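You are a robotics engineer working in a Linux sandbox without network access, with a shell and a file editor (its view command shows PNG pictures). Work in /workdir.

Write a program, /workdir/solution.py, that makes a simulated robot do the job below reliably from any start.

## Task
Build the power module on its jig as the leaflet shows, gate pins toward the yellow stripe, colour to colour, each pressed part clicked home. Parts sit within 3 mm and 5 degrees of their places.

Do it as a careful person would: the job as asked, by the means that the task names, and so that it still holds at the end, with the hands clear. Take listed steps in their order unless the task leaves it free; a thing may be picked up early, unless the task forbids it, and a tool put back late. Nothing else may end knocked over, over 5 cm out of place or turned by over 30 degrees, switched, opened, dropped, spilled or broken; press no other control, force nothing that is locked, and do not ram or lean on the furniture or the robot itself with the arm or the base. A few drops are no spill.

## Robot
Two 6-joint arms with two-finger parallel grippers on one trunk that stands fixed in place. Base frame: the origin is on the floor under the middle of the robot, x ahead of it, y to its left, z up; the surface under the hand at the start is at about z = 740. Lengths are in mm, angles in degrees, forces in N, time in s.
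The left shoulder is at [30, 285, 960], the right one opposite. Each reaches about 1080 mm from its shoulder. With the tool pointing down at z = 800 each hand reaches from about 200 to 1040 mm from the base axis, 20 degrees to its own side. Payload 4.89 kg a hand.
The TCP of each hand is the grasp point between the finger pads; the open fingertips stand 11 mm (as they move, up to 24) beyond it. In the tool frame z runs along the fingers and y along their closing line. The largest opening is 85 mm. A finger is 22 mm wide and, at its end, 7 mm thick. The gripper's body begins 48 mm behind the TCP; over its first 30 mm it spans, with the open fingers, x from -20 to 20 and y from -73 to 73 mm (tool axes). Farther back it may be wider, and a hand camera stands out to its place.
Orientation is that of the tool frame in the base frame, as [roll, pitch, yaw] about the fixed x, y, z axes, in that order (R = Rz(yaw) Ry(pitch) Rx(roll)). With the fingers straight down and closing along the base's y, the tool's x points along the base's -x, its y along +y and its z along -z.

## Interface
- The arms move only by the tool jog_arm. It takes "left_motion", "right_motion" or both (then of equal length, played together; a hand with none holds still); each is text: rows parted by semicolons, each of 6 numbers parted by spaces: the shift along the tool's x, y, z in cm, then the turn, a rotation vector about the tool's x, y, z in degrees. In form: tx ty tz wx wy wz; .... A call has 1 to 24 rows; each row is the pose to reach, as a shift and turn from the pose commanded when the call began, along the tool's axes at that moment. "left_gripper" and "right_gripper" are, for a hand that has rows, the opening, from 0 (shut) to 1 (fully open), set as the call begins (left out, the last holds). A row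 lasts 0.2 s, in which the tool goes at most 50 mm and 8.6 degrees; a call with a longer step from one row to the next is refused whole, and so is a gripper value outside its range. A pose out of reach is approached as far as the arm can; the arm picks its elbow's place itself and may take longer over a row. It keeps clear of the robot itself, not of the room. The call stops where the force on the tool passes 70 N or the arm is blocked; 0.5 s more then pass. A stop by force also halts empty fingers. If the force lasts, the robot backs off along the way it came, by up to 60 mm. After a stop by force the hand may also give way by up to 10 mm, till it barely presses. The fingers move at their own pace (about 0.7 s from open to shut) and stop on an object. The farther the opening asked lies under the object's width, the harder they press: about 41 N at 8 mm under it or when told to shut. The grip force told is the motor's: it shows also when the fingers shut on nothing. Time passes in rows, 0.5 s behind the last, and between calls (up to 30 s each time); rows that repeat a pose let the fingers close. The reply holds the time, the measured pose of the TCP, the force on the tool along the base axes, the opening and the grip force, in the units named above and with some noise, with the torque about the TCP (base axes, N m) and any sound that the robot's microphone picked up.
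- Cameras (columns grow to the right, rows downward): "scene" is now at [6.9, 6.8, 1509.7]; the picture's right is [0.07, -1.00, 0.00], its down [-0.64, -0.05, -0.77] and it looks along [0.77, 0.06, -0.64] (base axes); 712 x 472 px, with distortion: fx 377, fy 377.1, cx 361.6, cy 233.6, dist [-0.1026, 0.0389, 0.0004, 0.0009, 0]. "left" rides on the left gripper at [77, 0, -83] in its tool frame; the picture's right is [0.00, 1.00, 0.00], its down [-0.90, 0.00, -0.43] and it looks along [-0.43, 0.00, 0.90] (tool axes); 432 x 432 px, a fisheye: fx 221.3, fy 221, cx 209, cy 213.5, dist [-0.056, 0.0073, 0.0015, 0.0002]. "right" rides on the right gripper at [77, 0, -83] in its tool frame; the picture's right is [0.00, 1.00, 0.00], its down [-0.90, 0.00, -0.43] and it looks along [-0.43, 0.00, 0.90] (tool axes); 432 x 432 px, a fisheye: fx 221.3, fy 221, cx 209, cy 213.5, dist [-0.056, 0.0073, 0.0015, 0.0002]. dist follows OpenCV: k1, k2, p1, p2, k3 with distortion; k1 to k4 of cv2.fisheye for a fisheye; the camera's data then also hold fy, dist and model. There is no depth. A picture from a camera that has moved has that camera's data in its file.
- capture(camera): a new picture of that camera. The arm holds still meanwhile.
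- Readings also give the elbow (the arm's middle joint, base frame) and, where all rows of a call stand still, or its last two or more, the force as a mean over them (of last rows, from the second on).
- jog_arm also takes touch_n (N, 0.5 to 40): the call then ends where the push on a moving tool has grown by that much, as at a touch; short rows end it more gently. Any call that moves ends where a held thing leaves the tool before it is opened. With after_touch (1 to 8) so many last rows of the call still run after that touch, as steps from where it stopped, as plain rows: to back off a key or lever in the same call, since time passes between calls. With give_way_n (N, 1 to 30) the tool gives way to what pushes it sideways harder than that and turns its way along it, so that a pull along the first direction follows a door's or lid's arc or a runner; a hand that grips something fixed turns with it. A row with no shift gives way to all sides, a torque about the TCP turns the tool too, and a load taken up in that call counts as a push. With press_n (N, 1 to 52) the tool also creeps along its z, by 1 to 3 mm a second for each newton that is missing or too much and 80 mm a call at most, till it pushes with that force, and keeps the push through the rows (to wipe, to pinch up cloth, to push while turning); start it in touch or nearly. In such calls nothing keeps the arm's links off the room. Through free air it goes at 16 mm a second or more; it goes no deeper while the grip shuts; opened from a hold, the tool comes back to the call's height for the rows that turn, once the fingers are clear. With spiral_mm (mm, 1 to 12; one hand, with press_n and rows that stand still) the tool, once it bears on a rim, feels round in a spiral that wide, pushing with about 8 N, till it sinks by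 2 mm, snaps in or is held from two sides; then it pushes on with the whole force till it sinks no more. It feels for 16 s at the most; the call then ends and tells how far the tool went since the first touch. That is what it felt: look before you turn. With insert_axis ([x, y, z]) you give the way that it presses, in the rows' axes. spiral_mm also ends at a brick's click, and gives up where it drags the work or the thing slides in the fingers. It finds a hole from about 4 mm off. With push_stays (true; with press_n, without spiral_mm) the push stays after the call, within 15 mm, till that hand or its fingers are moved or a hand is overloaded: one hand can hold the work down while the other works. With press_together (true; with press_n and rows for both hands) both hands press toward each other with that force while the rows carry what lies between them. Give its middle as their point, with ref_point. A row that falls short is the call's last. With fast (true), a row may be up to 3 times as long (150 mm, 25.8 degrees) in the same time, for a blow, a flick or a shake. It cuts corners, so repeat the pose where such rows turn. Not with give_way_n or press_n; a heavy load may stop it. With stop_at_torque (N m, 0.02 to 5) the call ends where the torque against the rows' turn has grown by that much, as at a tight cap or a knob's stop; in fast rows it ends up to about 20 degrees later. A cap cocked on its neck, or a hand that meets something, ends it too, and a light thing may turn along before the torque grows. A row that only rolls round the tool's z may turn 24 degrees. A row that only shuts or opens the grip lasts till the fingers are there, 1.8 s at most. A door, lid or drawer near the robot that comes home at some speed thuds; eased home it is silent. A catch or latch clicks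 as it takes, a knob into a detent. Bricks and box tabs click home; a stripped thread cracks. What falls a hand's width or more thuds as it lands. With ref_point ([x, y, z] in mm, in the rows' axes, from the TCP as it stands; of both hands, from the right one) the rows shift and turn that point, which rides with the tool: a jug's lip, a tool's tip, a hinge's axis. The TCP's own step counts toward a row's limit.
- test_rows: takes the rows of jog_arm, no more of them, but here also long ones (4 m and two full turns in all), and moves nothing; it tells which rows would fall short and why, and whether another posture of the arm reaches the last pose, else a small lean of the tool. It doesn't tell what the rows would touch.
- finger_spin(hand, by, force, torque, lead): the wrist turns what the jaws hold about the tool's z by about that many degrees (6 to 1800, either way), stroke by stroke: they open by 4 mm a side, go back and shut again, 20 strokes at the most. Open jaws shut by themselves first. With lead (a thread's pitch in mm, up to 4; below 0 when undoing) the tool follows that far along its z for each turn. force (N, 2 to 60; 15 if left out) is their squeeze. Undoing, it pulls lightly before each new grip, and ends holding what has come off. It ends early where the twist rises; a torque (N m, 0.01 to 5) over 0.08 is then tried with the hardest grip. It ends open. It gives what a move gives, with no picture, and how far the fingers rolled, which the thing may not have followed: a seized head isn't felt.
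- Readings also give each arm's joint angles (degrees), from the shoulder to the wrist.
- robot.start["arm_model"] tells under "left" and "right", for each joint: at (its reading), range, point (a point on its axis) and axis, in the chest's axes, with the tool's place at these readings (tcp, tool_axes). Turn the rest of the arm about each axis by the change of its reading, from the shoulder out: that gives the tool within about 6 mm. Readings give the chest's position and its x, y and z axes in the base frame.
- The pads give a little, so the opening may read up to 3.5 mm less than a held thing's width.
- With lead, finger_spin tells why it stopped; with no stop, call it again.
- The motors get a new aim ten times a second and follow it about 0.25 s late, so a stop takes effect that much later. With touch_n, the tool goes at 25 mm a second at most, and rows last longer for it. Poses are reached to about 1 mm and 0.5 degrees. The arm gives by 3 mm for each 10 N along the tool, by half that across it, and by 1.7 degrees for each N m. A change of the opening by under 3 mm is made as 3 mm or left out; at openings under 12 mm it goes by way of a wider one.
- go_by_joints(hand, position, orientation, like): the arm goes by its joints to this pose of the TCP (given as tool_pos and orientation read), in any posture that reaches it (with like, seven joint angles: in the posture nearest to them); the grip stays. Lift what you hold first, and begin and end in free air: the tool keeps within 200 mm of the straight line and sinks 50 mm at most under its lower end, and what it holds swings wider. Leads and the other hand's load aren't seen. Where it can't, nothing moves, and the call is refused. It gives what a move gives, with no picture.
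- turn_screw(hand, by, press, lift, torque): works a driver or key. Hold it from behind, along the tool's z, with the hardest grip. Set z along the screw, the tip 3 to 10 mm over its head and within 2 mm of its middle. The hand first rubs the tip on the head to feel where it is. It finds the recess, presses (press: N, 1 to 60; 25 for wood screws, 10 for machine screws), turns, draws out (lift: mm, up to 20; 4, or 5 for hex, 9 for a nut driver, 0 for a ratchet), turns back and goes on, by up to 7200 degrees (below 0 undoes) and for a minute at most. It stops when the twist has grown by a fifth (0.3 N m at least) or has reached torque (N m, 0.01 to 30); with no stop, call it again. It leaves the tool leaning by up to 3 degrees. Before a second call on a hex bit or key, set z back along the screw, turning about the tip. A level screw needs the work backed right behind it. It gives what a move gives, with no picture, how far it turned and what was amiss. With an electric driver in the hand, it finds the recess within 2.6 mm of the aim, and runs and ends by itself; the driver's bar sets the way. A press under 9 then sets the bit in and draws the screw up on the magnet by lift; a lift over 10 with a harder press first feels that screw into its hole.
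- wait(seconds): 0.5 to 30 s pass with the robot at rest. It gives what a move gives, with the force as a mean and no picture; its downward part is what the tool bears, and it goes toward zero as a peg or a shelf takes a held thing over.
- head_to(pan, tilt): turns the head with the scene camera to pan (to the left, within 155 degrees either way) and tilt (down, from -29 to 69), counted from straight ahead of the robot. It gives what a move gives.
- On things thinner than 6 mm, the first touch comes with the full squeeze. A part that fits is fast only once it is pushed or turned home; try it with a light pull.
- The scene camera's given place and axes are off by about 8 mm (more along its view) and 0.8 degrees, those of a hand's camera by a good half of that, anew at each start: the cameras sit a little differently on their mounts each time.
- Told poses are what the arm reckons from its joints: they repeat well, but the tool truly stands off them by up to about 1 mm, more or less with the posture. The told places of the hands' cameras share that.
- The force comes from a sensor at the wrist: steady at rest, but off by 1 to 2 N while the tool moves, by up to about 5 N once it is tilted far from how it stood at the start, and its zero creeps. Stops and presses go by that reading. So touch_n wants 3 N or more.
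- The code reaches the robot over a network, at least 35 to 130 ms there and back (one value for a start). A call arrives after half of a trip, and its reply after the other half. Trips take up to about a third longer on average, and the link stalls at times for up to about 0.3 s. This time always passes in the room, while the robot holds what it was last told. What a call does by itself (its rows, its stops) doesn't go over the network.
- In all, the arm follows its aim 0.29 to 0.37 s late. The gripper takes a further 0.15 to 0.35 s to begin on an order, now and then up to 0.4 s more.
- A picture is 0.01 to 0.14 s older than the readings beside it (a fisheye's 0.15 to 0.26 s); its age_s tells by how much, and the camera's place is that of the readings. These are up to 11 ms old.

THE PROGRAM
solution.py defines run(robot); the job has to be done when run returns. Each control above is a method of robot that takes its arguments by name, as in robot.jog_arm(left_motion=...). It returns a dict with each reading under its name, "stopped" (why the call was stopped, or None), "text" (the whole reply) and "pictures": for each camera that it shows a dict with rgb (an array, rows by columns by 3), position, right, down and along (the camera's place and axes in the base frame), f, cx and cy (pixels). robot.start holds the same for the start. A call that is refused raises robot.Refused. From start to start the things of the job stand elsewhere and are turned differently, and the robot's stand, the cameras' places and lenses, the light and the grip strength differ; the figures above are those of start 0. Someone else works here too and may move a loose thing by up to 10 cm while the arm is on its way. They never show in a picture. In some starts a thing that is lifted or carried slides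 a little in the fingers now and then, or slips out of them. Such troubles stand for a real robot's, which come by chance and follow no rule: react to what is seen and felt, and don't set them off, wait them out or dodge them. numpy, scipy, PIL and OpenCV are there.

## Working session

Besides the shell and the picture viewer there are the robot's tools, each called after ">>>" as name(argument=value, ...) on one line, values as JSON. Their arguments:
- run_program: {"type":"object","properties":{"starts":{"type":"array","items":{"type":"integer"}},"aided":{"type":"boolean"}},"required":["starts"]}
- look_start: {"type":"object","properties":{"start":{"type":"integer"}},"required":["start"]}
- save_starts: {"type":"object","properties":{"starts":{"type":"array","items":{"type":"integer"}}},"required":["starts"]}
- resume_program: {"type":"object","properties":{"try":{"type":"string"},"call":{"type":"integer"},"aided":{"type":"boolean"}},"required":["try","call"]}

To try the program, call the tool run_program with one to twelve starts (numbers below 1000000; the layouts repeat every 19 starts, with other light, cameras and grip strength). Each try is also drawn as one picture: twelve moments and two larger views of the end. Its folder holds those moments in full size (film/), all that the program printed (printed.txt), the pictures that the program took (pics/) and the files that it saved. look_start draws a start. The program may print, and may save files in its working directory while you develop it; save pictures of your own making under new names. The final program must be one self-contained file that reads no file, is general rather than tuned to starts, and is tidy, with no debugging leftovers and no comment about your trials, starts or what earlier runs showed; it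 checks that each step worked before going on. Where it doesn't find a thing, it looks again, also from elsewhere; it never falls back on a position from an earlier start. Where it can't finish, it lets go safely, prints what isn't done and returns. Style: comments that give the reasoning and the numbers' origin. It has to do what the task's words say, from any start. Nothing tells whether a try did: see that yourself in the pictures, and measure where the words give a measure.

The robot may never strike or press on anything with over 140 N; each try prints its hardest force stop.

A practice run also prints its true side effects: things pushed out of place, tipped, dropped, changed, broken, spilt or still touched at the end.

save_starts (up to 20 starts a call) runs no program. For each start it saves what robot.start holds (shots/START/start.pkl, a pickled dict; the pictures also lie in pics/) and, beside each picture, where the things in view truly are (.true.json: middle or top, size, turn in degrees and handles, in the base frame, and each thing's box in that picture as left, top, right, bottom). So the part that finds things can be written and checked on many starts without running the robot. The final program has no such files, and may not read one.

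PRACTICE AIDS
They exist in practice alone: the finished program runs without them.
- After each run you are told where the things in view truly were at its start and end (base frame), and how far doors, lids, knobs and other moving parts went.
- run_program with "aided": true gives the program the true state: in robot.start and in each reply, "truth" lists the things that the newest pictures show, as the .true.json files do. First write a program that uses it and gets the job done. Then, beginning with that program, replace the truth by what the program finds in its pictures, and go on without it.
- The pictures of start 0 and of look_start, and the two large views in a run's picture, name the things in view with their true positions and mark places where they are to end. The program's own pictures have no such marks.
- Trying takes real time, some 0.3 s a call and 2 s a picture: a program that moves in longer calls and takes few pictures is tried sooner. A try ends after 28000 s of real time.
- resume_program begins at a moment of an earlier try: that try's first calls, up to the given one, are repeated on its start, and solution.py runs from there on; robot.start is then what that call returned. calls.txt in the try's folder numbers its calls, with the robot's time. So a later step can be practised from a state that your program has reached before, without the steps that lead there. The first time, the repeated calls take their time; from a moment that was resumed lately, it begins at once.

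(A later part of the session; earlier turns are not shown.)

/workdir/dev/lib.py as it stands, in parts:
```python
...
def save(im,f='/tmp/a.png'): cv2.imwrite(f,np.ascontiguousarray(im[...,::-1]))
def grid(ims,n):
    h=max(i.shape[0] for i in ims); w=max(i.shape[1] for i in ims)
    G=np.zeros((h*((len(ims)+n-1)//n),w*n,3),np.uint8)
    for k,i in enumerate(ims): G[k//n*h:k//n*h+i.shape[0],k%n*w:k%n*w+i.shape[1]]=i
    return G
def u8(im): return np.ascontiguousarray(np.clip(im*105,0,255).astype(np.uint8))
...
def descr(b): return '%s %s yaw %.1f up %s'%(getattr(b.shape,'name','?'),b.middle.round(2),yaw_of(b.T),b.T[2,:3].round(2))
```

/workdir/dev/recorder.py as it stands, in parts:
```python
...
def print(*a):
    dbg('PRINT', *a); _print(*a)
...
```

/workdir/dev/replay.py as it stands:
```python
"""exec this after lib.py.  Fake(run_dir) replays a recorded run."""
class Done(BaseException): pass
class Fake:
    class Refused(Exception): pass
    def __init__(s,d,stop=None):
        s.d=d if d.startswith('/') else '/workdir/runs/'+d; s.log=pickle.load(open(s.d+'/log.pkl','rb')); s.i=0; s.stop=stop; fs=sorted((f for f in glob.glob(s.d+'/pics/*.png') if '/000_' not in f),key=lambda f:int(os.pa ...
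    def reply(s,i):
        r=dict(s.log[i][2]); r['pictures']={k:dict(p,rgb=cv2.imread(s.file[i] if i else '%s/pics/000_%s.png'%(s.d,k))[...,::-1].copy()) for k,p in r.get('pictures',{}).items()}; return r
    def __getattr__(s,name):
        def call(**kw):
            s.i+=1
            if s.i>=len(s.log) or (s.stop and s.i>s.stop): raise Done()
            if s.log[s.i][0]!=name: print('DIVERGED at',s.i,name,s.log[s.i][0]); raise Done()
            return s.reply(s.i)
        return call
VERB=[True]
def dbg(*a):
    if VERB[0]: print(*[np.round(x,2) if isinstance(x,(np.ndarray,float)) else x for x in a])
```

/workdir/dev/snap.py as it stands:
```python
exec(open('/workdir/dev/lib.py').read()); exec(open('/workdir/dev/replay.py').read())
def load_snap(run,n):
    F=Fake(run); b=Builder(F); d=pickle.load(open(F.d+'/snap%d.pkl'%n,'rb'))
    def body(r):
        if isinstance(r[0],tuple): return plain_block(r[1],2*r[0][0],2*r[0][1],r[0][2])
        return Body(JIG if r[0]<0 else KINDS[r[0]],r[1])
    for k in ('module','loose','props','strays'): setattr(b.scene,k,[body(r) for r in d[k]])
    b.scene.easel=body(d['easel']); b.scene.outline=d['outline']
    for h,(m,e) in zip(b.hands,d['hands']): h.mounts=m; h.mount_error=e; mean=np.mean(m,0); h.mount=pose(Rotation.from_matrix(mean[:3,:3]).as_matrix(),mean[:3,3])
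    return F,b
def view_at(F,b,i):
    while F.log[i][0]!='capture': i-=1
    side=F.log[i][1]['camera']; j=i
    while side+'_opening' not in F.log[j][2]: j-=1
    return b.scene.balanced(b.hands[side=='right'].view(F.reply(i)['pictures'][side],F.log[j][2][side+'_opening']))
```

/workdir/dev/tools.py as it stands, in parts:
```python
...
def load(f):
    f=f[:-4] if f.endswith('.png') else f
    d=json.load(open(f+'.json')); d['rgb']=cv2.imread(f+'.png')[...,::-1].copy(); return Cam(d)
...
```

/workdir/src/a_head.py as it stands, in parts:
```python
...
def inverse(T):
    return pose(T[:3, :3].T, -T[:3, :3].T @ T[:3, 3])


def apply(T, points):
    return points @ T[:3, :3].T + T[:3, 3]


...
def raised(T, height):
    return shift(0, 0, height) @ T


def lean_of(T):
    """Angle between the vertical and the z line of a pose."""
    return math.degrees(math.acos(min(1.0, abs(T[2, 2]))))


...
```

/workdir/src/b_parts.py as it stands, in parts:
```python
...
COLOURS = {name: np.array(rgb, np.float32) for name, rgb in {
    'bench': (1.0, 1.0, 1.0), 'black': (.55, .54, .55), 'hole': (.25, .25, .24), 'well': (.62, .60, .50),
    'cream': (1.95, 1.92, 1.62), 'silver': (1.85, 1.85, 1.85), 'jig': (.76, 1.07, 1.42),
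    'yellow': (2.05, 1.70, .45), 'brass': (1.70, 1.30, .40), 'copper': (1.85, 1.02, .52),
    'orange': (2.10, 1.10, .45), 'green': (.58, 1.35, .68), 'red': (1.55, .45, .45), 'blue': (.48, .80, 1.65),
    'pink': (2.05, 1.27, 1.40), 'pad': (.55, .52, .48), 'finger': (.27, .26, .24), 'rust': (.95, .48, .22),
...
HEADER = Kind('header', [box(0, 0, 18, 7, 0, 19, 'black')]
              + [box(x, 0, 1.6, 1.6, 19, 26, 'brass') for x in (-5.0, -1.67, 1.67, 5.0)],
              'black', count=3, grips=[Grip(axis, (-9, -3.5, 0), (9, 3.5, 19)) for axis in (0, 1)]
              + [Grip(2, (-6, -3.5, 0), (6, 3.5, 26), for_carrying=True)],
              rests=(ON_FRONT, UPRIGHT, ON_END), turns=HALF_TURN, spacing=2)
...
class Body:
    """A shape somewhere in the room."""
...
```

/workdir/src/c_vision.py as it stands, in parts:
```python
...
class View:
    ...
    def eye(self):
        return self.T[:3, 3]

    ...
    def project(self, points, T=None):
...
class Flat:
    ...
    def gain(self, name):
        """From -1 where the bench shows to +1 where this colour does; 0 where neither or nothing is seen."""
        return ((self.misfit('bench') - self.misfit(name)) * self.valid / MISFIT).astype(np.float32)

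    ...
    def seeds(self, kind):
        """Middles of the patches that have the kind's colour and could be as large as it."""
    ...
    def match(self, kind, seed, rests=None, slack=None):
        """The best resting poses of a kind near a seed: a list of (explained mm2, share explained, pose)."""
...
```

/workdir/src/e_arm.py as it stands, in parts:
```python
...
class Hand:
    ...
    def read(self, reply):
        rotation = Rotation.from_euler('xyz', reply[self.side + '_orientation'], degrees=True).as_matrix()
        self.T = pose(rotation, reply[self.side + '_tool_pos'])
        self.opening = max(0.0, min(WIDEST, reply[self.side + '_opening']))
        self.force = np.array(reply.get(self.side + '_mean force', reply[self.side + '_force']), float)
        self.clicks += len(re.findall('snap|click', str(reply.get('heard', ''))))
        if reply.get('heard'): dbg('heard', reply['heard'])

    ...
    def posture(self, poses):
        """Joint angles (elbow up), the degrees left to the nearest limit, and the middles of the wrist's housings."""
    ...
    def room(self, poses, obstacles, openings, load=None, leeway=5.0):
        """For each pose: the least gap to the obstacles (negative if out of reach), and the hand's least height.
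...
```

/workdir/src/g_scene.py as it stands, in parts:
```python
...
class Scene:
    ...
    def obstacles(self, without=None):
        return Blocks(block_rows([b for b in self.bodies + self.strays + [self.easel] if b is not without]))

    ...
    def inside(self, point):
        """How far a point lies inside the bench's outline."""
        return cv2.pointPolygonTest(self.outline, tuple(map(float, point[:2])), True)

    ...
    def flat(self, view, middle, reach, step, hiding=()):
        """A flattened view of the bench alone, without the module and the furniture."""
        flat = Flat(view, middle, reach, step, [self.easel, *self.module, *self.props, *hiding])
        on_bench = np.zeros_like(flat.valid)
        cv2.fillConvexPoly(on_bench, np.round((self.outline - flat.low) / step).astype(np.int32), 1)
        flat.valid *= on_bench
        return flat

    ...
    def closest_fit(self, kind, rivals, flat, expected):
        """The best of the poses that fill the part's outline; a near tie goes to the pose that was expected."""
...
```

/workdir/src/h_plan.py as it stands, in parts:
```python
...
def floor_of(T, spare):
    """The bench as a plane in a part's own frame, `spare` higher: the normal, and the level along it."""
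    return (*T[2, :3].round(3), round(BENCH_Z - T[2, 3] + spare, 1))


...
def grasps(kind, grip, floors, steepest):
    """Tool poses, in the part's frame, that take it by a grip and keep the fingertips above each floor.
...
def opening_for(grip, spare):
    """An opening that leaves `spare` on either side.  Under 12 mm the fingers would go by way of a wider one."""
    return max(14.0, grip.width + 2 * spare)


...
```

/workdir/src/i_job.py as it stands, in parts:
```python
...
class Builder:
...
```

```bash
cd /workdir; cat > /tmp/top.py <<'E'
exec(open('/workdir/dev/snap.py').read())
def dbg(*a): pass
def topmap(b,extra=(),k=1.0,x0=600,x1=1120,y0=-560,y1=660):
    im=np.full((int((x1-x0)*k),int((y1-y0)*k),3),235,np.uint8)
    px=lambda p:np.round(np.c_[(y1-p[:,1])*k,(x1-p[:,0])*k]).astype(np.int32)
    cv2.polylines(im,[px(b.scene.outline)],True,(0,0,0))
    for body in [b.scene.easel]+b.scene.bodies+b.scene.strays+list(extra):
        for s in body.shape.solids:
            c=(200,0,200) if s.colour is None else tuple(int(min(255,v*110)) for v in COLOURS[s.colour])
            h=cv2.convexHull(px(apply(body.T,s.corners)))
            if s.colour is None: cv2.polylines(im,[h],True,c)
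            else: cv2.fillConvexPoly(im,h,c)
    return im
if __name__=='__main__':
    ims=[]
    for r in (9,12,15):
        F,b=load_snap('016_start%d'%r,13)
        print(r,b.scene.module[0].T[:3,3],[descr(x) for x in b.scene.loose if x.shape is HEADER], b.scene.easel.T[:3,3], len(b.scene.strays))
        ims.append(topmap(b,k=.7))
    save(grid(ims,1))
E
python /tmp/top.py
```

```text
9 [820.39  49.5  740.  ] ['header [1045.31 -216.43  743.5 ] yaw -8.1 up [0. 1. 0.]'] [1026.27   46.    731.87] 0
12 [870.33 150.05 740.  ] ['header [ 961.67 -158.26  743.5 ] yaw 115.7 up [0. 1. 0.]'] [1107.16  188.89  731.87] 1
15 [819.69 -50.62 740.  ] ['header [803.98  69.14 743.5 ] yaw 68.0 up [0. 1. 0.]'] [1038.42 -104.73  731.87] 1
```

View /tmp/a.png

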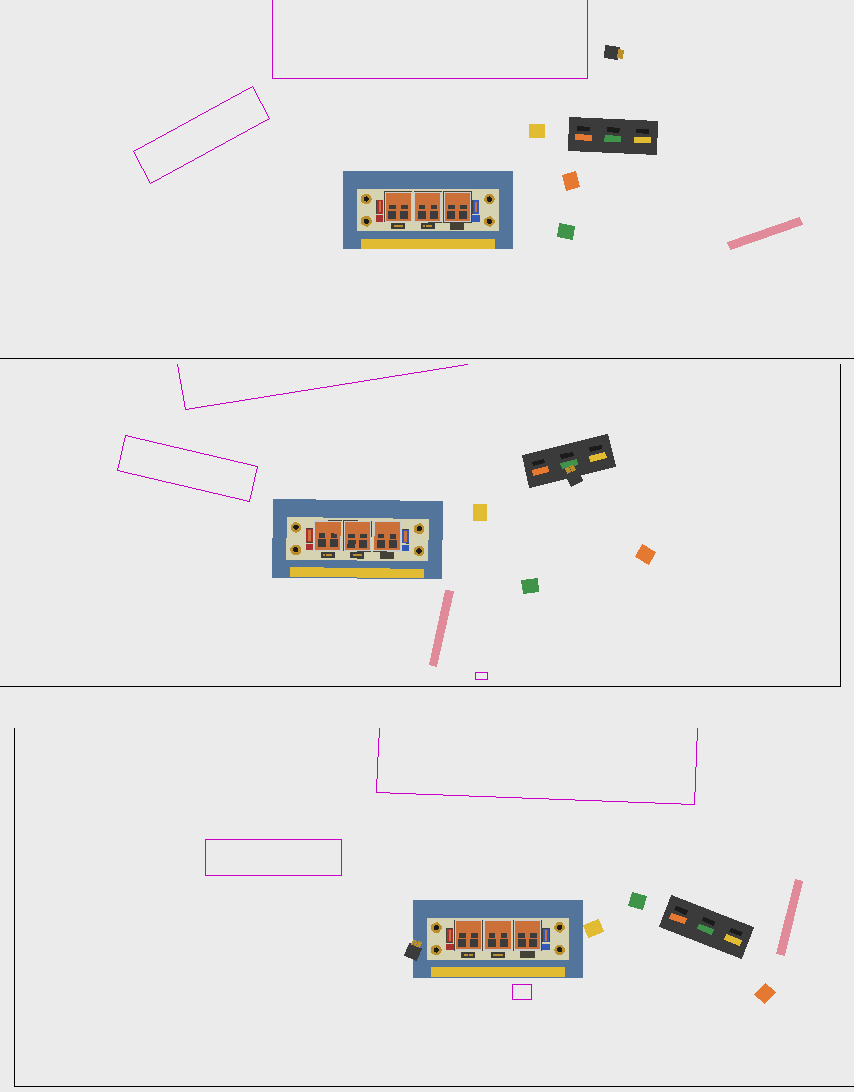

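```bash
cd /workdir; for s in 9 12 15; do echo == $s; grep '^\[55 ' runs/016_start$s/dbg.txt | grep 'rival header' | cut -d' ' -f5- | sed 's/  */ /g' | cut -c1-110; grep -e stray runs/016_start$s/dbg.txt | head -5; done
```

```text
== 9
rival header 0.74 1.0 0.95 1.35 0 [660.67 194.52 743.5 ] 51.81 [0. 1. 0.]
rival header 0.74 0.71 0.46 0.76 0 [659.69 199.7 743.5 ] 138.42 [0. 1. 0.]
rival header 0.74 0.68 0.61 0.99 0 [660.41 194.39 749. ] -32.45 [-1. 0. 0.]
rival header 0.74 0.68 0.63 0.91 0 [655.13 194.15 743.5 ] -42.21 [0. 1. 0.]
rival header 0.72 1.0 0.92 1.28 0 [702.21 24.35 743.5 ] -93.08 [0. 1. 0.]
rival header 0.72 0.68 0.52 0.76 0 [706.36 27.75 743.5 ] 176.36 [0. 1. 0.]
rival header 0.72 0.67 0.55 0.79 0 [705.79 20.24 743.5 ] -4.52 [0. 1. 0.]
rival header 0.68 1.0 0.78 1.16 0 [1045.31 -216.43 743.5 ] -8.14 [0. 1. 0.]
rival header 0.68 0.75 0.38 0.66 0 [1042.47 -212.94 743.5 ] -95.79 [0. 1. 0.]
rival header 0.68 0.69 0.56 0.81 0 [1049.53 -213.92 743.5 ] 82.81 [0. 1. 0.]
== 12
[133 269s] stray 674.6 -28.83 8.15 8.89
[364 695s] stray 948.34 -116.71 47.08 9.56
[379 728s] stray 674.76 -27.52 14.65 8.79
== 15
[171 359s] stray 795.88 -386.72 19.74 3.65
[186 388s] stray 823.77 -316.22 5.85 15.36
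[383 738s] stray 743.43 -85.17 25.4 20.47
```

```bash
cd /workdir; for s in 12 15; do echo == $s; grep -e 'rival header' -e stray -e PRINT -e 'plan header' -e '=====' runs/016_start$s/dbg.txt | awk '/rival/{if($7!="1.0")next} {print}' | cut -d' ' -f1,3- | sed 's/  */ /g' | cut -c1-110 | awk '!/no way/' | head -60 | grep -v -e '=====.*bushing' -e '=====.*subs'; done; ls shots/12 shots/12/pics | head -20
```

```text
== 12
[56 ===== 0 baseplate
[78 ===== 1 frame
[133 stray 674.6 -28.83 8.15 8.89
[302 ===== 9 red terminal
[339 ===== 10 blue terminal
[361 ===== 11 header
[361 plan header stops 1 right w 18.0 lean 45.0 45.0 to [748. -40. 740.] merit 0.66 18
[364 stray 948.34 -116.71 47.08 9.56
[364 plan header stops 1 right w 18.0 lean 45.0 45.0 to [748. -40. 740.] merit 0.67 18
[375 plan header stops 0 left w 7.0 lean 0.0 0.0 to [847.28 192.98 769. ] merit 1.78 2
[379 stray 674.76 -27.52 14.65 8.79
[379 plan header stops 0 left w 7.0 lean 0.0 0.0 to [847.28 192.98 769. ] merit 1.78 2
[396 ===== 12 header
[396 plan header stops 1 right w 18.0 lean 45.0 45.0 to [ 760. -160. 740.] merit 0.49 19
[400 plan header stops 1 right w 18.0 lean 45.0 45.0 to [ 760. -160. 740.] merit 0.49 19
[414 plan header stops 0 left w 7.0 lean 0.0 0.0 to [847.24 150.58 769. ] merit 1.6 2
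[418 plan header stops 0 left w 7.0 lean 0.0 0.0 to [847.24 150.58 769. ] merit 1.58 2
[436 ===== 13 header
[460 PRINT FAILED 13 gave up
== 15
[56 ===== 0 baseplate
[78 ===== 1 frame
[171 stray 795.88 -386.72 19.74 3.65
[186 stray 823.77 -316.22 5.85 15.36
[317 ===== 9 red terminal
[339 ===== 10 blue terminal
[360 ===== 11 header
[360 plan header stops 1 right w 18.0 lean 45.0 45.0 to [ 700. -268. 740.] merit 0.96 21
[362 plan header stops 1 right w 18.0 lean 45.0 45.0 to [ 700. -268. 740.] merit 0.96 21
[364 PRINT the header does not lie as it seemed to
[366 plan header stops 1 right w 18.0 lean 52.5 37.5 to [ 700. -148. 740.] merit 0.65 18
[368 plan header stops 1 right w 18.0 lean 52.5 37.5 to [ 700. -148. 740.] merit 0.65 18
[379 plan header stops 0 left w 7.0 lean 0.0 0.0 to [796.92 -8.24 769. ] merit 1.78 2
[383 stray 743.43 -85.17 25.4 20.47
[383 plan header stops 0 left w 7.0 lean 0.0 0.0 to [796.92 -8.24 769. ] merit 1.78 2
[401 ===== 12 header
[401 plan header stops 1 right w 18.0 lean 45.0 45.0 to [ 700. -220. 740.] merit 0.95 21
[405 plan header stops 1 right w 18.0 lean 45.0 45.0 to [ 700. -220. 740.] merit 0.95 21
[417 plan header stops 0 right w 7.0 lean 0.0 0.0 to [797.58 -49.57 769. ] merit 1.78 2
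[420 plan header stops 0 right w 7.0 lean 0.0 0.0 to [797.58 -49.57 769. ] merit 1.78 2
[437 ===== 13 header
[461 PRINT FAILED 13 gave up
shots/12:
pics
start.pkl

shots/12/pics:
000_left.json
000_left.png
000_left.true.json
000_right.json
000_right.png
000_right.true.json
000_scene.json
000_scene.png
000_scene.true.json
```

```bash
cd /workdir; for s in 12 15; do echo == $s; grep -e 'rival header' runs/016_start$s/dbg.txt | cut -d' ' -f1,6- | sed 's/  */ /g' | cut -c1-110 | awk '$3=="1.0"' | head -14; done; sed -n 1,40p dev/replay.py; cat /tmp/v2.py
```

```text
== 12
== 15
"""exec this after lib.py.  Fake(run_dir) replays a recorded run."""
class Done(BaseException): pass
class Fake:
    class Refused(Exception): pass
    def __init__(s,d,stop=None):
        s.d=d if d.startswith('/') else '/workdir/runs/'+d; s.log=pickle.load(open(s.d+'/log.pkl','rb')); s.i=0; s.stop=stop; fs=sorted((f for f in glob.glob(s.d+'/pics/*.png') if '/000_' not in f),key=lambda f:int(os.path.basename(f).split('_')[0])); s.file=dict(zip([i for i,l in enumerate(s.log) if l[0]=='capture'],fs)); s.start=s.reply(0)
    def reply(s,i):
        r=dict(s.log[i][2]); r['pictures']={k:dict(p,rgb=cv2.imread(s.file[i] if i else '%s/pics/000_%s.png'%(s.d,k))[...,::-1].copy()) for k,p in r.get('pictures',{}).items()}; return r
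    def __getattr__(s,name):
        def call(**kw):
            s.i+=1
            if s.i>=len(s.log) or (s.stop and s.i>s.stop): raise Done()
            if s.log[s.i][0]!=name: print('DIVERGED at',s.i,name,s.log[s.i][0]); raise Done()
            return s.reply(s.i)
        return call
VERB=[True]
def dbg(*a):
    if VERB[0]: print(*[np.round(x,2) if isinstance(x,(np.ndarray,float)) else x for x in a])
exec(open('/workdir/dev/lib.py').read()); exec(open('/workdir/dev/replay.py').read())
def crops(run,calls,pt,half=30,size=300,gain=1.6):
    F=Fake(run); out=[]
    for i,p in zip(calls,pt):
        while F.log[i][0]!='capture': i-=1
        side=F.log[i][1]['camera']; pic=F.reply(i)['pictures'][side]
        v=View(pic,told_pose(pic)); c=v.project(np.array([p],float))[0]; k=size/2/half
        im=cv2.warpAffine(v.image,np.array([[k,0,size/2-k*c[0]],[0,k,size/2-k*c[1]]]),(size,size),flags=cv2.INTER_CUBIC)
        im=np.ascontiguousarray(np.clip(im*gain,0,255).astype(np.uint8)); cv2.putText(im,str(i),(3,15),0,.5,(255,255,0)); out.append(im)
    return out
if __name__=='__main__':
    save(grid(crops('012_start4',[499,541,583,655],[(712,-328,755),(730,-87,750),(753,-220,750),(724,-76,755)])+crops('012_start2',[466,520,560,610],[(724,-268,755),(760,-328,755),(760,-328,755),(760,-328,755)]),4))
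```

```bash
cd /workdir; for s in 12 15; do echo == $s; grep -e 'rival header' runs/016_start$s/dbg.txt | cut -d' ' -f1,6- | sed 's/  */ /g' | cut -c1-110 | awk '$4=="1.0"' | head -14; done
```

```text
== 12
[56 header 0.74 1.0 0.86 1.23 0 [ 838.6 -187.83 743.5 ] -5.63 [0. 1. 0.]
[56 header 0.72 1.0 0.88 1.26 0 [ 721.16 -238.31 743.5 ] 138.01 [0. 1. 0.]
[56 header 0.43 1.0 0.22 0.46 0 [944.07 414.46 749. ] 75.76 [-1. 0. 0.]
[56 header 0.42 1.0 0.22 0.54 0 [ 954.18 -162.72 749. ] -76.13 [-1. 0. 0.]
[364 header 0.78 1.0 0.88 1.3 1 [ 838.41 -188.09 743.5 ] -5.97 [0. 1. 0.]
[400 header 0.66 1.0 0.83 1.23 1 [ 721.72 -238.18 743.5 ] 138.49 [0. 1. 0.]
== 15
[56 header 0.74 1.0 0.78 1.13 0 [ 632.26 -337.52 743.5 ] -20.23 [0. 1. 0.]
[56 header 0.74 1.0 0.93 1.31 0 [ 661.4 -198.29 743.5 ] 122.89 [0. 1. 0.]
[56 header 0.63 1.0 0.21 0.52 0 [743.6 -84.88 743.5 ] -89.93 [0. 1. 0.]
[56 header 0.44 1.0 0.43 0.87 0 [805.82 74.04 749. ] -25.53 [-1. 0. 0.]
[341 header 0.82 1.0 0.94 1.36 1 [ 661.79 -198.15 743.5 ] 121.95 [0. 1. 0.]
[362 header 0.86 1.0 0.91 1.36 1 [ 632.16 -336.97 743.5 ] -21.84 [0. 1. 0.]
[368 header 0.78 1.0 0.79 1.23 1 [ 661.6 -198.65 743.5 ] 122.79 [0. 1. 0.]
[405 header 0.82 1.0 0.93 1.38 1 [ 632.33 -337.1 743.5 ] -21.84 [0. 1. 0.]
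```

```bash
cd /workdir; cat > /tmp/v3.py <<'E'
exec(open('/workdir/dev/snap.py').read())
ims=[]
for run,p in (('016_start12',(668,-30,743)),('016_start15',(743,-85,743)),('016_start9',(1045,-216,743))):
    F,b=load_snap(run,0)
    caps=[i for i,l in enumerate(F.log) if l[0]=='capture'][:10]
    vs=sorted([(np.linalg.norm(view_at(F,b,i).eye[:2]-p[:2]),i) for i in caps])[:3]
    for d,i in vs:
        v=view_at(F,b,i); c=v.project(np.array([p],float))[0]; k=3; size=300
        im=u8(cv2.warpAffine(v.image,np.array([[k,0,size/2-k*c[0]],[0,k,size/2-k*c[1]]]),(size,size),flags=cv2.INTER_CUBIC)*1.3)
        cv2.putText(im,'%d d%.0f %s'%(i,d,v.eye.round()),(3,15),0,.5,(255,255,0)); ims.append(im)
save(grid(ims,3))
E
python /tmp/v3.py
```

```text
(no output)
```

View /tmp/a.png

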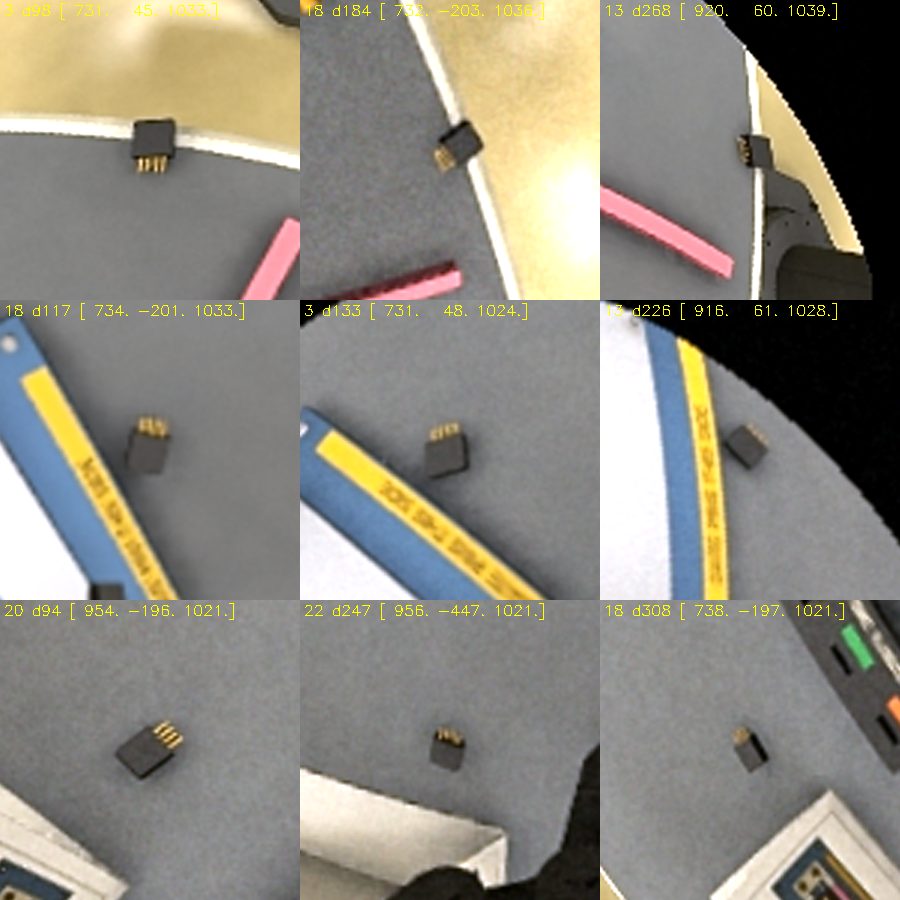

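```bash
cd /workdir; python - <<'E'
import json,glob,numpy as np
d=json.load(open('shots/12/pics/000_scene.true.json')); print(type(d), (d if isinstance(d,list) else d.get('things',d))[:2] if isinstance(d,list) else list(d.items())[:2])
E
```

```text
<class 'dict'> [('time_s', 0.0), ('things', [{'name': 'module baseplate', 'centre': [971.0, 393.0, 754.0], 'size': [194.0, 52.0, 5.0], 'yaw': -103.0, 'tilt': 0, 'foot_top_z': [752.0, 757.0], 'box': [278, 183, 336, 206]}, {'name': 'case frame', 'centre': [842.0, 417.0, 749.0], 'size': [201.0, 59.0, 18.0], 'yaw': -90.0, 'tilt': 0, 'foot_top_z': [740.0, 758.0], 'box': [254, 208, 322, 232]}, {'name': 'die substrate', 'centre': [751.0, 403.0, 758.0], 'size': [38.0, 42.0, 37.0], 'yaw': 114.0, 'tilt': 0, 'foot_top_z': [740.0, 777.0], 'box': [275, 234, 289, 248]}, {'name': 'die substrate', 'centre': [914.0, 563.0, 758.0], 'size': [38.0, 42.0, 37.0], 'yaw': 136.0, 'tilt': 0, 'foot_top_z': [740.0, 777.0], 'box': [245, 194, 261, 208]}, {'name': 'die substrate', 'centre': [776.0, 248.0, 758.0], 'size': [38.0, 42.0, 37.0], 'yaw': -127.0, 'tilt': 0, 'foot_top_z': [740.0, 777.0], 'box': [327, 231, 346, 249]}, {'name': 'corner bushing', 'centre': [729.0, 326.0, 747.0], 'size': [14.0, 13.0, 18.0], 'yaw': 130.0, 'tilt': 90, 'foot_top_z': [740.0, 753.0], 'box': [302, 245, 308, 252]}, {'name': 'corner bushing', 'centre': [681.0, 473.0, 747.0], 'size': [14.0, 13.0, 18.0], 'yaw': -101.0, 'tilt': 90, 'foot_top_z': [740.0, 753.0], 'box': [247, 251, 254, 258]}, {'name': 'corner bushing', 'centre': [704.0, -140.0, 747.0], 'size': [14.0, 13.0, 18.0], 'yaw': -173.0, 'tilt': 90, 'foot_top_z': [740.0, 753.0], 'box': [470, 274, 477, 279]}, {'name': 'gate pin header', 'centre': [839.0, -188.0, 743.0], 'size': [18.0, 7.0, 26.0], 'yaw': -6.0, 'tilt': 90, 'foot_top_z':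 [740.0, 747.0], 'box': [484, 241, 494, 248]}, {'name': 'gate pin header', 'centre': [665.0, -30.0, 743.0], 'size': [18.0, 7.0, 26.0], 'yaw': 102.0, 'tilt': 90, 'foot_top_z': [740.0, 747.0], 'box': [427, 279, 435, 288]}, {'name': 'gate pin header', 'centre': [722.0, -238.0, 743.0], 'size': [18.0, 7.0, 26.0], 'yaw': 138.0, 'tilt': 90, 'foot_top_z': [740.0, 747.0], 'box': [505, 273, 517, 282]}, {'name': 'red supply terminal', 'centre': [880.0, -62.0, 759.0], 'size': [8.0, 18.0, 38.0], 'yaw': -71.0, 'tilt': 0, 'foot_top_z': [740.0, 778.0], 'box': [443, 220, 449, 233]}, {'name': 'blue supply terminal', 'centre': [792.0, -61.0, 759.0], 'size': [8.0, 18.0, 38.0], 'yaw': -84.0, 'tilt': 0, 'foot_top_z': [740.0, 778.0], 'box': [443, 240, 447, 254]}, {'name': 'module lid', 'centre': [982.0, -152.0, 755.0], 'size': [125.0, 47.0, 6.0], 'yaw': -76.0, 'tilt': 0, 'foot_top_z': [752.0, 758.0], 'box': [454, 203, 497, 215]}, {'name': 'orange lug cover', 'centre': [849.0, -262.0, 745.0], 'size': [22.0, 11.0, 19.0], 'yaw': 62.0, 'tilt': 90, 'foot_top_z': [740.0, 751.0], 'box': [510, 240, 520, 249]}, {'name': 'green lug cover', 'centre': [803.0, -97.0, 745.0], 'size': [22.0, 11.0, 19.0], 'yaw': 97.0, 'tilt': 90, 'foot_top_z': [740.0, 751.0], 'box': [453, 245, 462, 253]}])]
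```

```bash
cd /workdir; python - <<'E'
import cv2,numpy as np
ims=[cv2.resize(cv2.imread('shots/%d/pics/000_scene.png'%s)[120:400,130:650],None,fx=.62,fy=.62,interpolation=cv2.INTER_AREA) for s in list(range(19))+[38]]
G=np.vstack([np.hstack(ims[i:i+4]) for i in range(0,20,4)]); cv2.imwrite('/tmp/a.png',G); print(G.shape)
E
```

```text
(870, 1288, 3)
```

View /tmp/a.png

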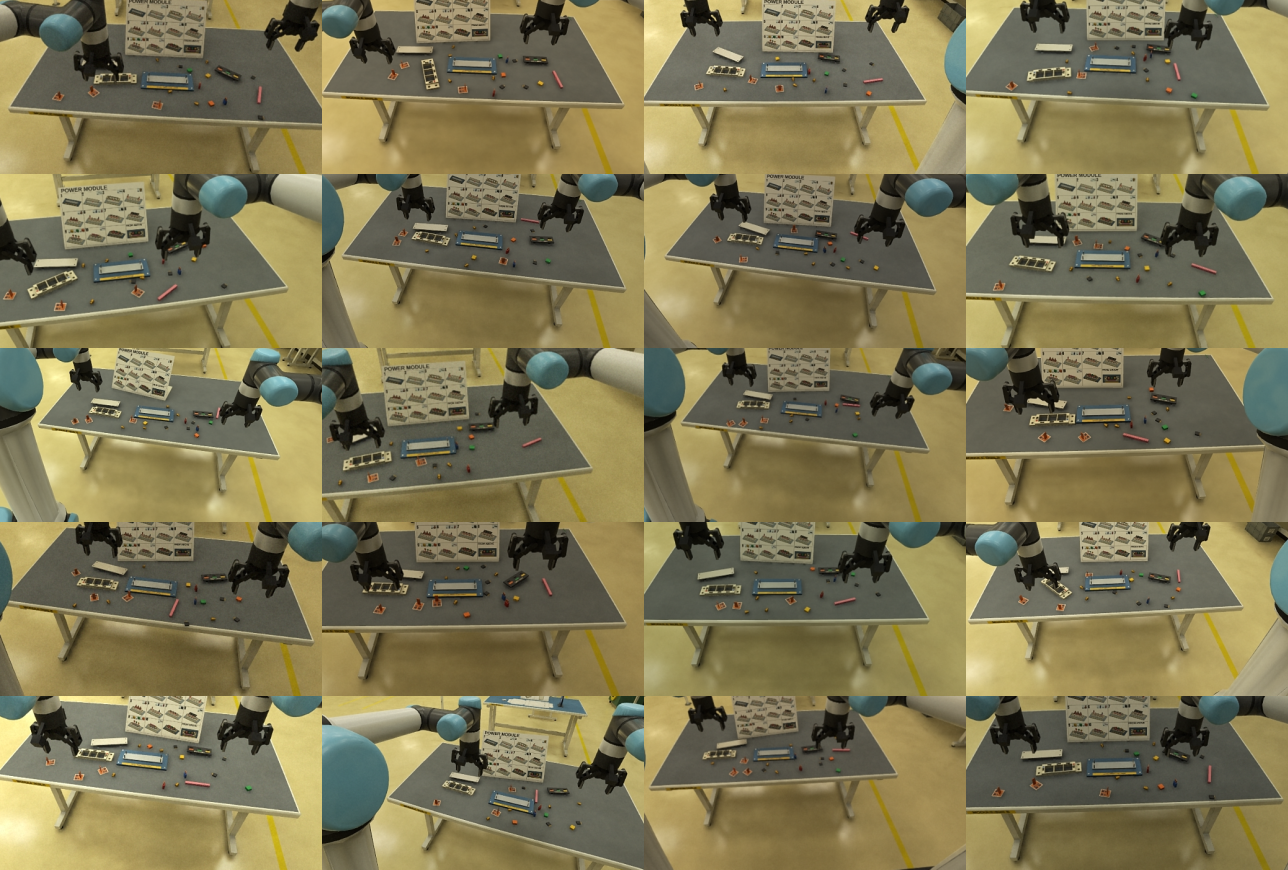

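```bash
cd /workdir; cat > /tmp/v4.py <<'E'
exec(open('/workdir/dev/snap.py').read())
ims=[]
for run,p in (('016_start12',(668,-30,743)),('016_start15',(743,-85,743))):
    F,b=load_snap(run,0); sc=b.scene
    print(sc.outline, sc.inside(p))
    caps=[i for i,l in enumerate(F.log) if l[0]=='capture'][:10]
    vs=sorted([(np.linalg.norm(view_at(F,b,i).eye[:2]-p[:2]),i) for i in caps])[:2]
    for d,i in vs:
        v=view_at(F,b,i); f=sc.flat(v,np.array(p),50,1.25)
        g=f.gain('black')
        ims+=[cv2.resize(x,(300,300),interpolation=cv2.INTER_NEAREST) for x in (u8(f.image*(0.5+0.5*f.valid[...,None])),np.dstack([np.uint8(127+g*127)]*3))]
        for s in f.seeds(HEADER):
            r=f.match(HEADER,s); print(i,s,[(round(a),round(sh,2),descr(Body(HEADER,T))) for a,sh,T in r[:3]])
            sc.loose=[]; print(sc.closest_fit(HEADER,r,f,())[1])
save(grid(ims,4))
E
python /tmp/v4.py
```

```text
[[ 660. -540.]
 [1236. -540.]
 [1236.  824.]
 [ 660.  824.]] 8.0
3 [665.19 -30.03] [(209, np.float64(0.4), 'header [665.05 -29.11 743.5 ] yaw 90.0 up [0. 1. 0.]'), (167, np.float64(0.32), 'header [661.34 -27.87 743.5 ] yaw -90.0 up [0. 1. 0.]'), (145, np.float64(0.28), 'header [661.34 -25.4  743.5 ] yaw -175.0 up [0. 1. 0.]')]
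  rival header 0.4 1.0 0.92 1.26 0 [665.65 -29.53 743.5 ] 103.56 [0. 1. 0.]
  rival header 0.4 0.8 0.63 0.98 0 [658.15 -31.57 743.5 ] -74.92 [0. 1. 0.]
  rival header 0.4 0.69 0.45 0.73 0 [661.23 -26.46 743.5 ] -169.2 [0. 1. 0.]
  rival header 0.4 0.67 0.39 0.64 0 [666.46 -24.01 749.  ] 107.29 [-1.  0.  0.]
0.9224137931034483
18 [664.23 -29.64] [(213, np.float64(0.38), 'header [663.81 -30.81 743.5 ] yaw 110.0 up [0. 1. 0.]'), (166, np.float64(0.36), 'header [665.1  -36.46 749.  ] yaw -160.0 up [-1.  0.  0.]'), (143, np.float64(0.26), 'header [657.64 -33.28 743.5 ] yaw -70.0 up [0. 1. 0.]')]
  rival header 0.38 1.0 0.74 1.04 0 [664.57 -29.85 743.5 ] 100.74 [0. 1. 0.]
  rival header 0.38 0.78 0.51 0.82 0 [666.05 -35.74 749.  ] 9.8 [-1.  0.  0.]
  rival header 0.38 0.67 0.5 0.8 0 [657.25 -31.61 743.5 ] -74.51 [0. 1. 0.]
0.7407407407407407
[[ 608. -692.]
 [1232. -692.]
 [1232.  640.]
 [ 608.  640.]] 135.0
18 [754.49 -86.32] [(321, np.float64(0.61), 'header [750.3  -87.62 743.5 ] yaw -90.0 up [0. 1. 0.]'), (290, np.float64(0.56), 'header [757.71 -86.39 743.5 ] yaw 95.0 up [0. 1. 0.]'), (273, np.float64(0.55), 'header [755.24 -88.86 743.5 ] yaw 5.0 up [0. 1. 0.]')]
  rival header 0.61 1.0 0.23 0.63 0 [744.24 -87.65 743.5 ] -75.7 [0. 1. 0.]
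  rival header 0.61 0.9 0.19 0.54 0 [752.07 -84.24 743.5 ] 98.86 [0. 1. 0.]
  rival header 0.61 0.85 0.15 0.48 0 [749.35 -89.01 743.5 ] 6.31 [0. 1. 0.]
  rival header 0.61 0.84 0.17 0.48 0 [748.68 -82.25 743.5 ] -176.5 [0. 1. 0.]
0.23333333333333334
3 [753.75 -84.94] [(335, np.float64(0.63), 'header [745.32 -84.6  743.5 ] yaw -40.0 up [0. 1. 0.]'), (268, np.float64(0.52), 'header [749.03 -84.6  743.5 ] yaw 50.0 up [0. 1. 0.]'), (250, np.float64(0.49), 'header [745.32 -80.89 743.5 ] yaw -130.0 up [0. 1. 0.]')]
  rival header 0.63 1.0 0.87 1.26 0 [743.84 -86.43 743.5 ] -37.36 [0. 1. 0.]
  rival header 0.63 0.8 0.54 0.86 0 [749.15 -85.92 743.5 ] 51.52 [0. 1. 0.]
  rival header 0.63 0.74 0.42 0.72 0 [743.72 -81.64 743.5 ] -128.43 [0. 1. 0.]
  rival header 0.63 0.71 0.45 0.77 0 [747.98 -81.06 743.5 ] 143.04 [0. 1. 0.]
0.8672566371681416
```

View /tmp/a.png

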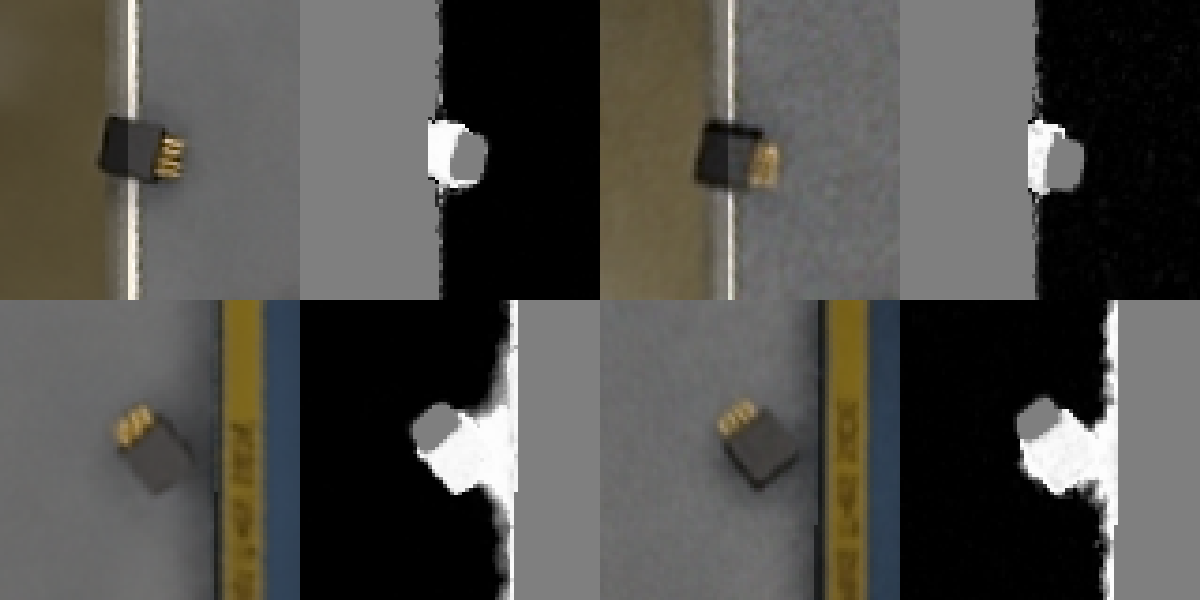

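```bash
cd /workdir; cat > /tmp/s1.py <<'E'
exec(open('/workdir/dev/snap.py').read())
import collections
err=[]
for run in sorted(glob.glob('/workdir/runs/01[56]_*')):
    F=Fake(run); b=Builder(F); L=F.log
    sn=pickle.load(open(run+'/snap0.pkl','rb')); jig=sn['module'][0][1]
    D=open(run+'/dbg.txt').read().split('\n')
    last={}
    for i,(n,kw,r) in enumerate(L):
        if n!='jog_arm' or 'text' not in r: continue
        for h in b.hands:
            if h.side+'_motion' in kw:
                prev=h.T; h.read(r); j=r[h.side+'_joint angles']
                if j[3]<30:
                    m=h.posture(h.T[None])[0][0][2]; sp=lambda e:math.sqrt(425**2+392**2+2*425*392*math.cos(math.radians(e)))
                    err.append((h.sign,j[3],sp(m)-sp(j[3])))
                if kw.get(h.side+'_gripper')==0 and kw[h.side+'_motion'].count(';')==0: last[h.side]=(i,r['time'],h.T[:3,3].copy())
                if 'left the tool' in str(r['stopped']):
                    k=[l for l in D if 'slipped' in l and l.startswith('[%d '%i)]
                    print(run[-11:],i,k[0].split('the ')[1][:10] if k else '?','call+%d'%(i-last[h.side][0]),'dt %.1f'%(r['time']-last[h.side][1]),'rise %.0f'%(h.T[2,3]-last[h.side][2][2]),'moved %.0f'%np.linalg.norm((h.T[:3,3]-last[h.side][2])[:2]),'in jig',apply(inverse(jig),h.T[:3,3]).round(),'rows',kw[h.side+'_motion'].count(';')+1,str(r['stopped'])[:18],r.get('heard'),'w',L[last[h.side][0]][2][h.side+'_opening'],L[last[h.side][0]][2][h.side+'_finger_force'])
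err=np.array(err)
for s in (1,-1):
    e=err[(err[:,0]==s)&(err[:,1]>5)]; print(s,len(e),e[:,2].mean().round(2),e[:,2].std().round(2),e[:,2].min().round(2),e[:,2].max().round(2))
E
python /tmp/s1.py
```

```text
heard snap
heard snap
heard snap
heard snap
heard snap
heard snap
heard snap
heard snap
heard snap
heard snap
heard snap
heard snap
heard snap
heard snap
heard snap
heard snap
heard snap
heard snap
heard snap
heard snap
heard snap
heard snap
heard snap
heard snap
heard snap
heard snap
/015_start4 718 yellow cov call+2 dt 4.8 rise 70 moved 167 in jig [208. -70.  94.] rows 17 stopped in row 16  None w 22.0 30.5
heard snap
heard snap
heard snap
heard snap
heard snap
heard snap
heard snap
heard snap
016_start11 329 substrate  call+2 dt 3.2 rise 75 moved 152 in jig [-306.   39.  118.] rows 23 stopped in row 8 ( None w 2.9 27.9
heard snap
heard snap
heard snap
heard snap
heard snap
heard snap
heard snap
heard snap
heard snap
heard snap
heard snap
heard snap
heard snap
heard snap
heard snap
heard snap
heard snap
heard snap
heard snap
heard snap
heard snap
heard snap
heard snap
heard snap
heard snap
heard snap
heard snap
heard snap
heard snap
heard snap
heard snap
heard snap
heard snap
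heard snap
heard snap
heard snap
heard snap
heard snap
heard snap
heard snap
heard snap
016_start16 143 bushing sl call+1 dt 1.1 rise 53 moved 0 in jig [-38.  89.  82.] rows 2 stopped in row 2 ( None w 13.6 38.6
heard snap
heard snap
heard snap
heard snap
heard snap
heard snap
heard snap
016_start16 510 header sli call+1 dt 1.1 rise 56 moved 0 in jig [201. -53.  82.] rows 2 stopped in row 2 ( None w 18.0 38.9
heard snap
heard snap
heard snap
heard snap
heard snap
heard snap
heard snap
heard snap
heard snap
heard snap
016_start19 65 baseplate  call+1 dt 1.1 rise 41 moved 0 in jig [-340.   94.   70.] rows 1 stopped in row 1 ( None w 51.9 38.5
heard snap
heard snap
heard snap
heard snap
heard snap
heard snap
heard snap
heard snap
016_start20 469 header sli call+2 dt 4.0 rise 55 moved 49 in jig [244.   2.  82.] rows 23 stopped in row 12  None w 18.0 35.0
heard snap
heard snap
heard snap
heard snap
heard snap
heard snap
heard snap
heard snap
heard snap
heard snap
heard snap
heard snap
heard snap
heard snap
heard snap
heard snap
heard snap
heard snap
heard snap
016_start22 729 shorting b call+2 dt 3.0 rise 79 moved 129 in jig [187. -32. 106.] rows 13 stopped in row 6 ( None w 10.9 43.6
heard snap
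heard snap
heard snap
heard snap
heard snap
heard snap
heard snap
heard snap
heard snap
/016_start9 409 header sli call+4 dt 7.9 rise 19 moved 31 in jig [  -4. -120.   45.] rows 9 stopped in row 6 ( None w 17.9 33.0
heard snap
1 394 -0.01 0.2 -1.18 0.47
-1 246 -0.02 0.23 -1.22 0.46
```

```bash
cd /workdir; sed -i 's/^VERB=\[True\]/VERB=[False]/' dev/replay.py; cat > /tmp/s2.py <<'E'
exec(open('/workdir/dev/snap.py').read())
F,b=load_snap('016_start9',13); sc=b.scene
part=[x for x in sc.loose if x.shape is HEADER][0]; T=part.T
h=b.hands[1]; ob=sc.obstacles(without=part)
print(sc.easel.T, sc.easel.shape.high)
for grip in HEADER.grips:
    poses,merits=grasps(HEADER,grip,(floor_of(T,.7),),(61,))
    if not len(poses): continue
    P=T@poses; gap=h.room(P,ob,(grip.width,opening_for(grip,2.5)))[0]; lee=h.posture(P)[1]; lee2=h.posture(raised(P,55))[1]
    seen=set()
    for i in np.argsort(-gap):
        k=(round(lean_of(P[i])),P[i][0,2]>0,P[i][2,0]>0)
        if k not in seen and lee[i]>0: seen.add(k); print(grip.width,k,gap[i].round(1),lee[i].round(1),lee2[i].round(1),merits[i].round(2), h.posture(P[i:i+1])[0][0].round())
E
python /tmp/s2.py; grep -A3 'easel\|leaflet' shots/9/pics/000_scene.true.json | head
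```

```text
[[   0.91    0.      0.41 1026.27]
 [   0.      1.      0.     46.  ]
 [  -0.41    0.      0.91  731.87]
 [   0.      0.      0.      1.  ]] [ 20. 225. 360.]
26.0 (52, np.True_, np.True_) -1.0 4.4 4.4 0.22 [   7.   78.   44.  174.  102. -171.]
26.0 (23, np.True_, np.False_) -1.0 0.8 -1.8 1.51 [  5.  86.  10. 118.  95.  12.]
26.0 (23, np.True_, np.True_) -1.0 0.8 -1.8 1.51 [   5.   86.   10.  118.   95. -168.]
26.0 (60, np.True_, np.True_) -1.0 2.9 2.9 0.06 [   7.   81.   45.  185.  103. -172.]
26.0 (38, np.True_, np.False_) -2.0 28.4 29.5 0.79 [  6.  77.  37. 151.  99.  11.]
26.0 (38, np.True_, np.True_) -2.0 6.5 6.5 0.79 [   6.   77.   37.  151.   99. -169.]
26.0 (30, np.True_, np.False_) -2.0 21.5 21.7 0.65 [  6.  78.  30. 137.  97.  12.]
26.0 (45, np.True_, np.True_) -2.0 5.5 5.5 0.02 [   7.   77.   41.  162.  100. -169.]
26.0 (30, np.True_, np.True_) -2.0 7.1 7.1 0.65 [   6.   78.   30.  137.   97. -168.]
26.0 (45, np.True_, np.False_) -5.5 31.8 33.7 0.02 [  7.  77.  41. 162. 100.  11.]
26.0 (52, np.True_, np.False_) -22.0 33.1 37.0 -0.29 [  7.  79.  43. 174. 102.   9.]
26.0 (60, np.True_, np.False_) -22.0 31.6 37.4 -1.15 [  7.  80.  46. 185. 104.   8.]
```

```bash
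cd /workdir; cat > /tmp/s3.py <<'E'
exec(open('/workdir/dev/snap.py').read())
F,b=load_snap('016_start9',13); sc=b.scene
ims=[]
for i in (20,22):
    v=view_at(F,b,i); im=u8(cv2.resize(v.image,None,fx=1.5,fy=1.5,interpolation=cv2.INTER_CUBIC))
    c=apply(sc.easel.T,sc.easel.shape.corners)
    for a,d in ((0,1),(1,2),(2,3),(3,0),(0,4),(3,7)):
        P=c[a]+np.linspace(0,1,60)[:,None]*(c[d]-c[a]); P=P[((P-v.eye)@v.T[:3,2])>0]
        for q in v.project(P)*1.5: cv2.circle(im,(int(q[0]),int(q[1])),1,(255,0,255),-1)
    ims.append(im)
save(grid(ims,2))
E
python /tmp/s3.py; python - <<'E'
import json
for s in range(19):
    names=set()
    for c in ('scene','left','right'):
        for t in json.load(open('/workdir/shots/%d/pics/000_%s.true.json'%(s,c)))['things']:
            if 'leaf' in t['name'] or 'jig' in t['name'] or 'easel' in t['name']: names.add((t['name'],tuple(t['centre']),t['yaw']))
    print(s,names)
E
```

```text
0 set()
1 set()
2 set()
3 set()
4 set()
5 set()
6 set()
7 set()
8 set()
9 set()
10 set()
11 set()
12 set()
13 set()
14 set()
15 set()
16 set()
17 set()
18 set()
```

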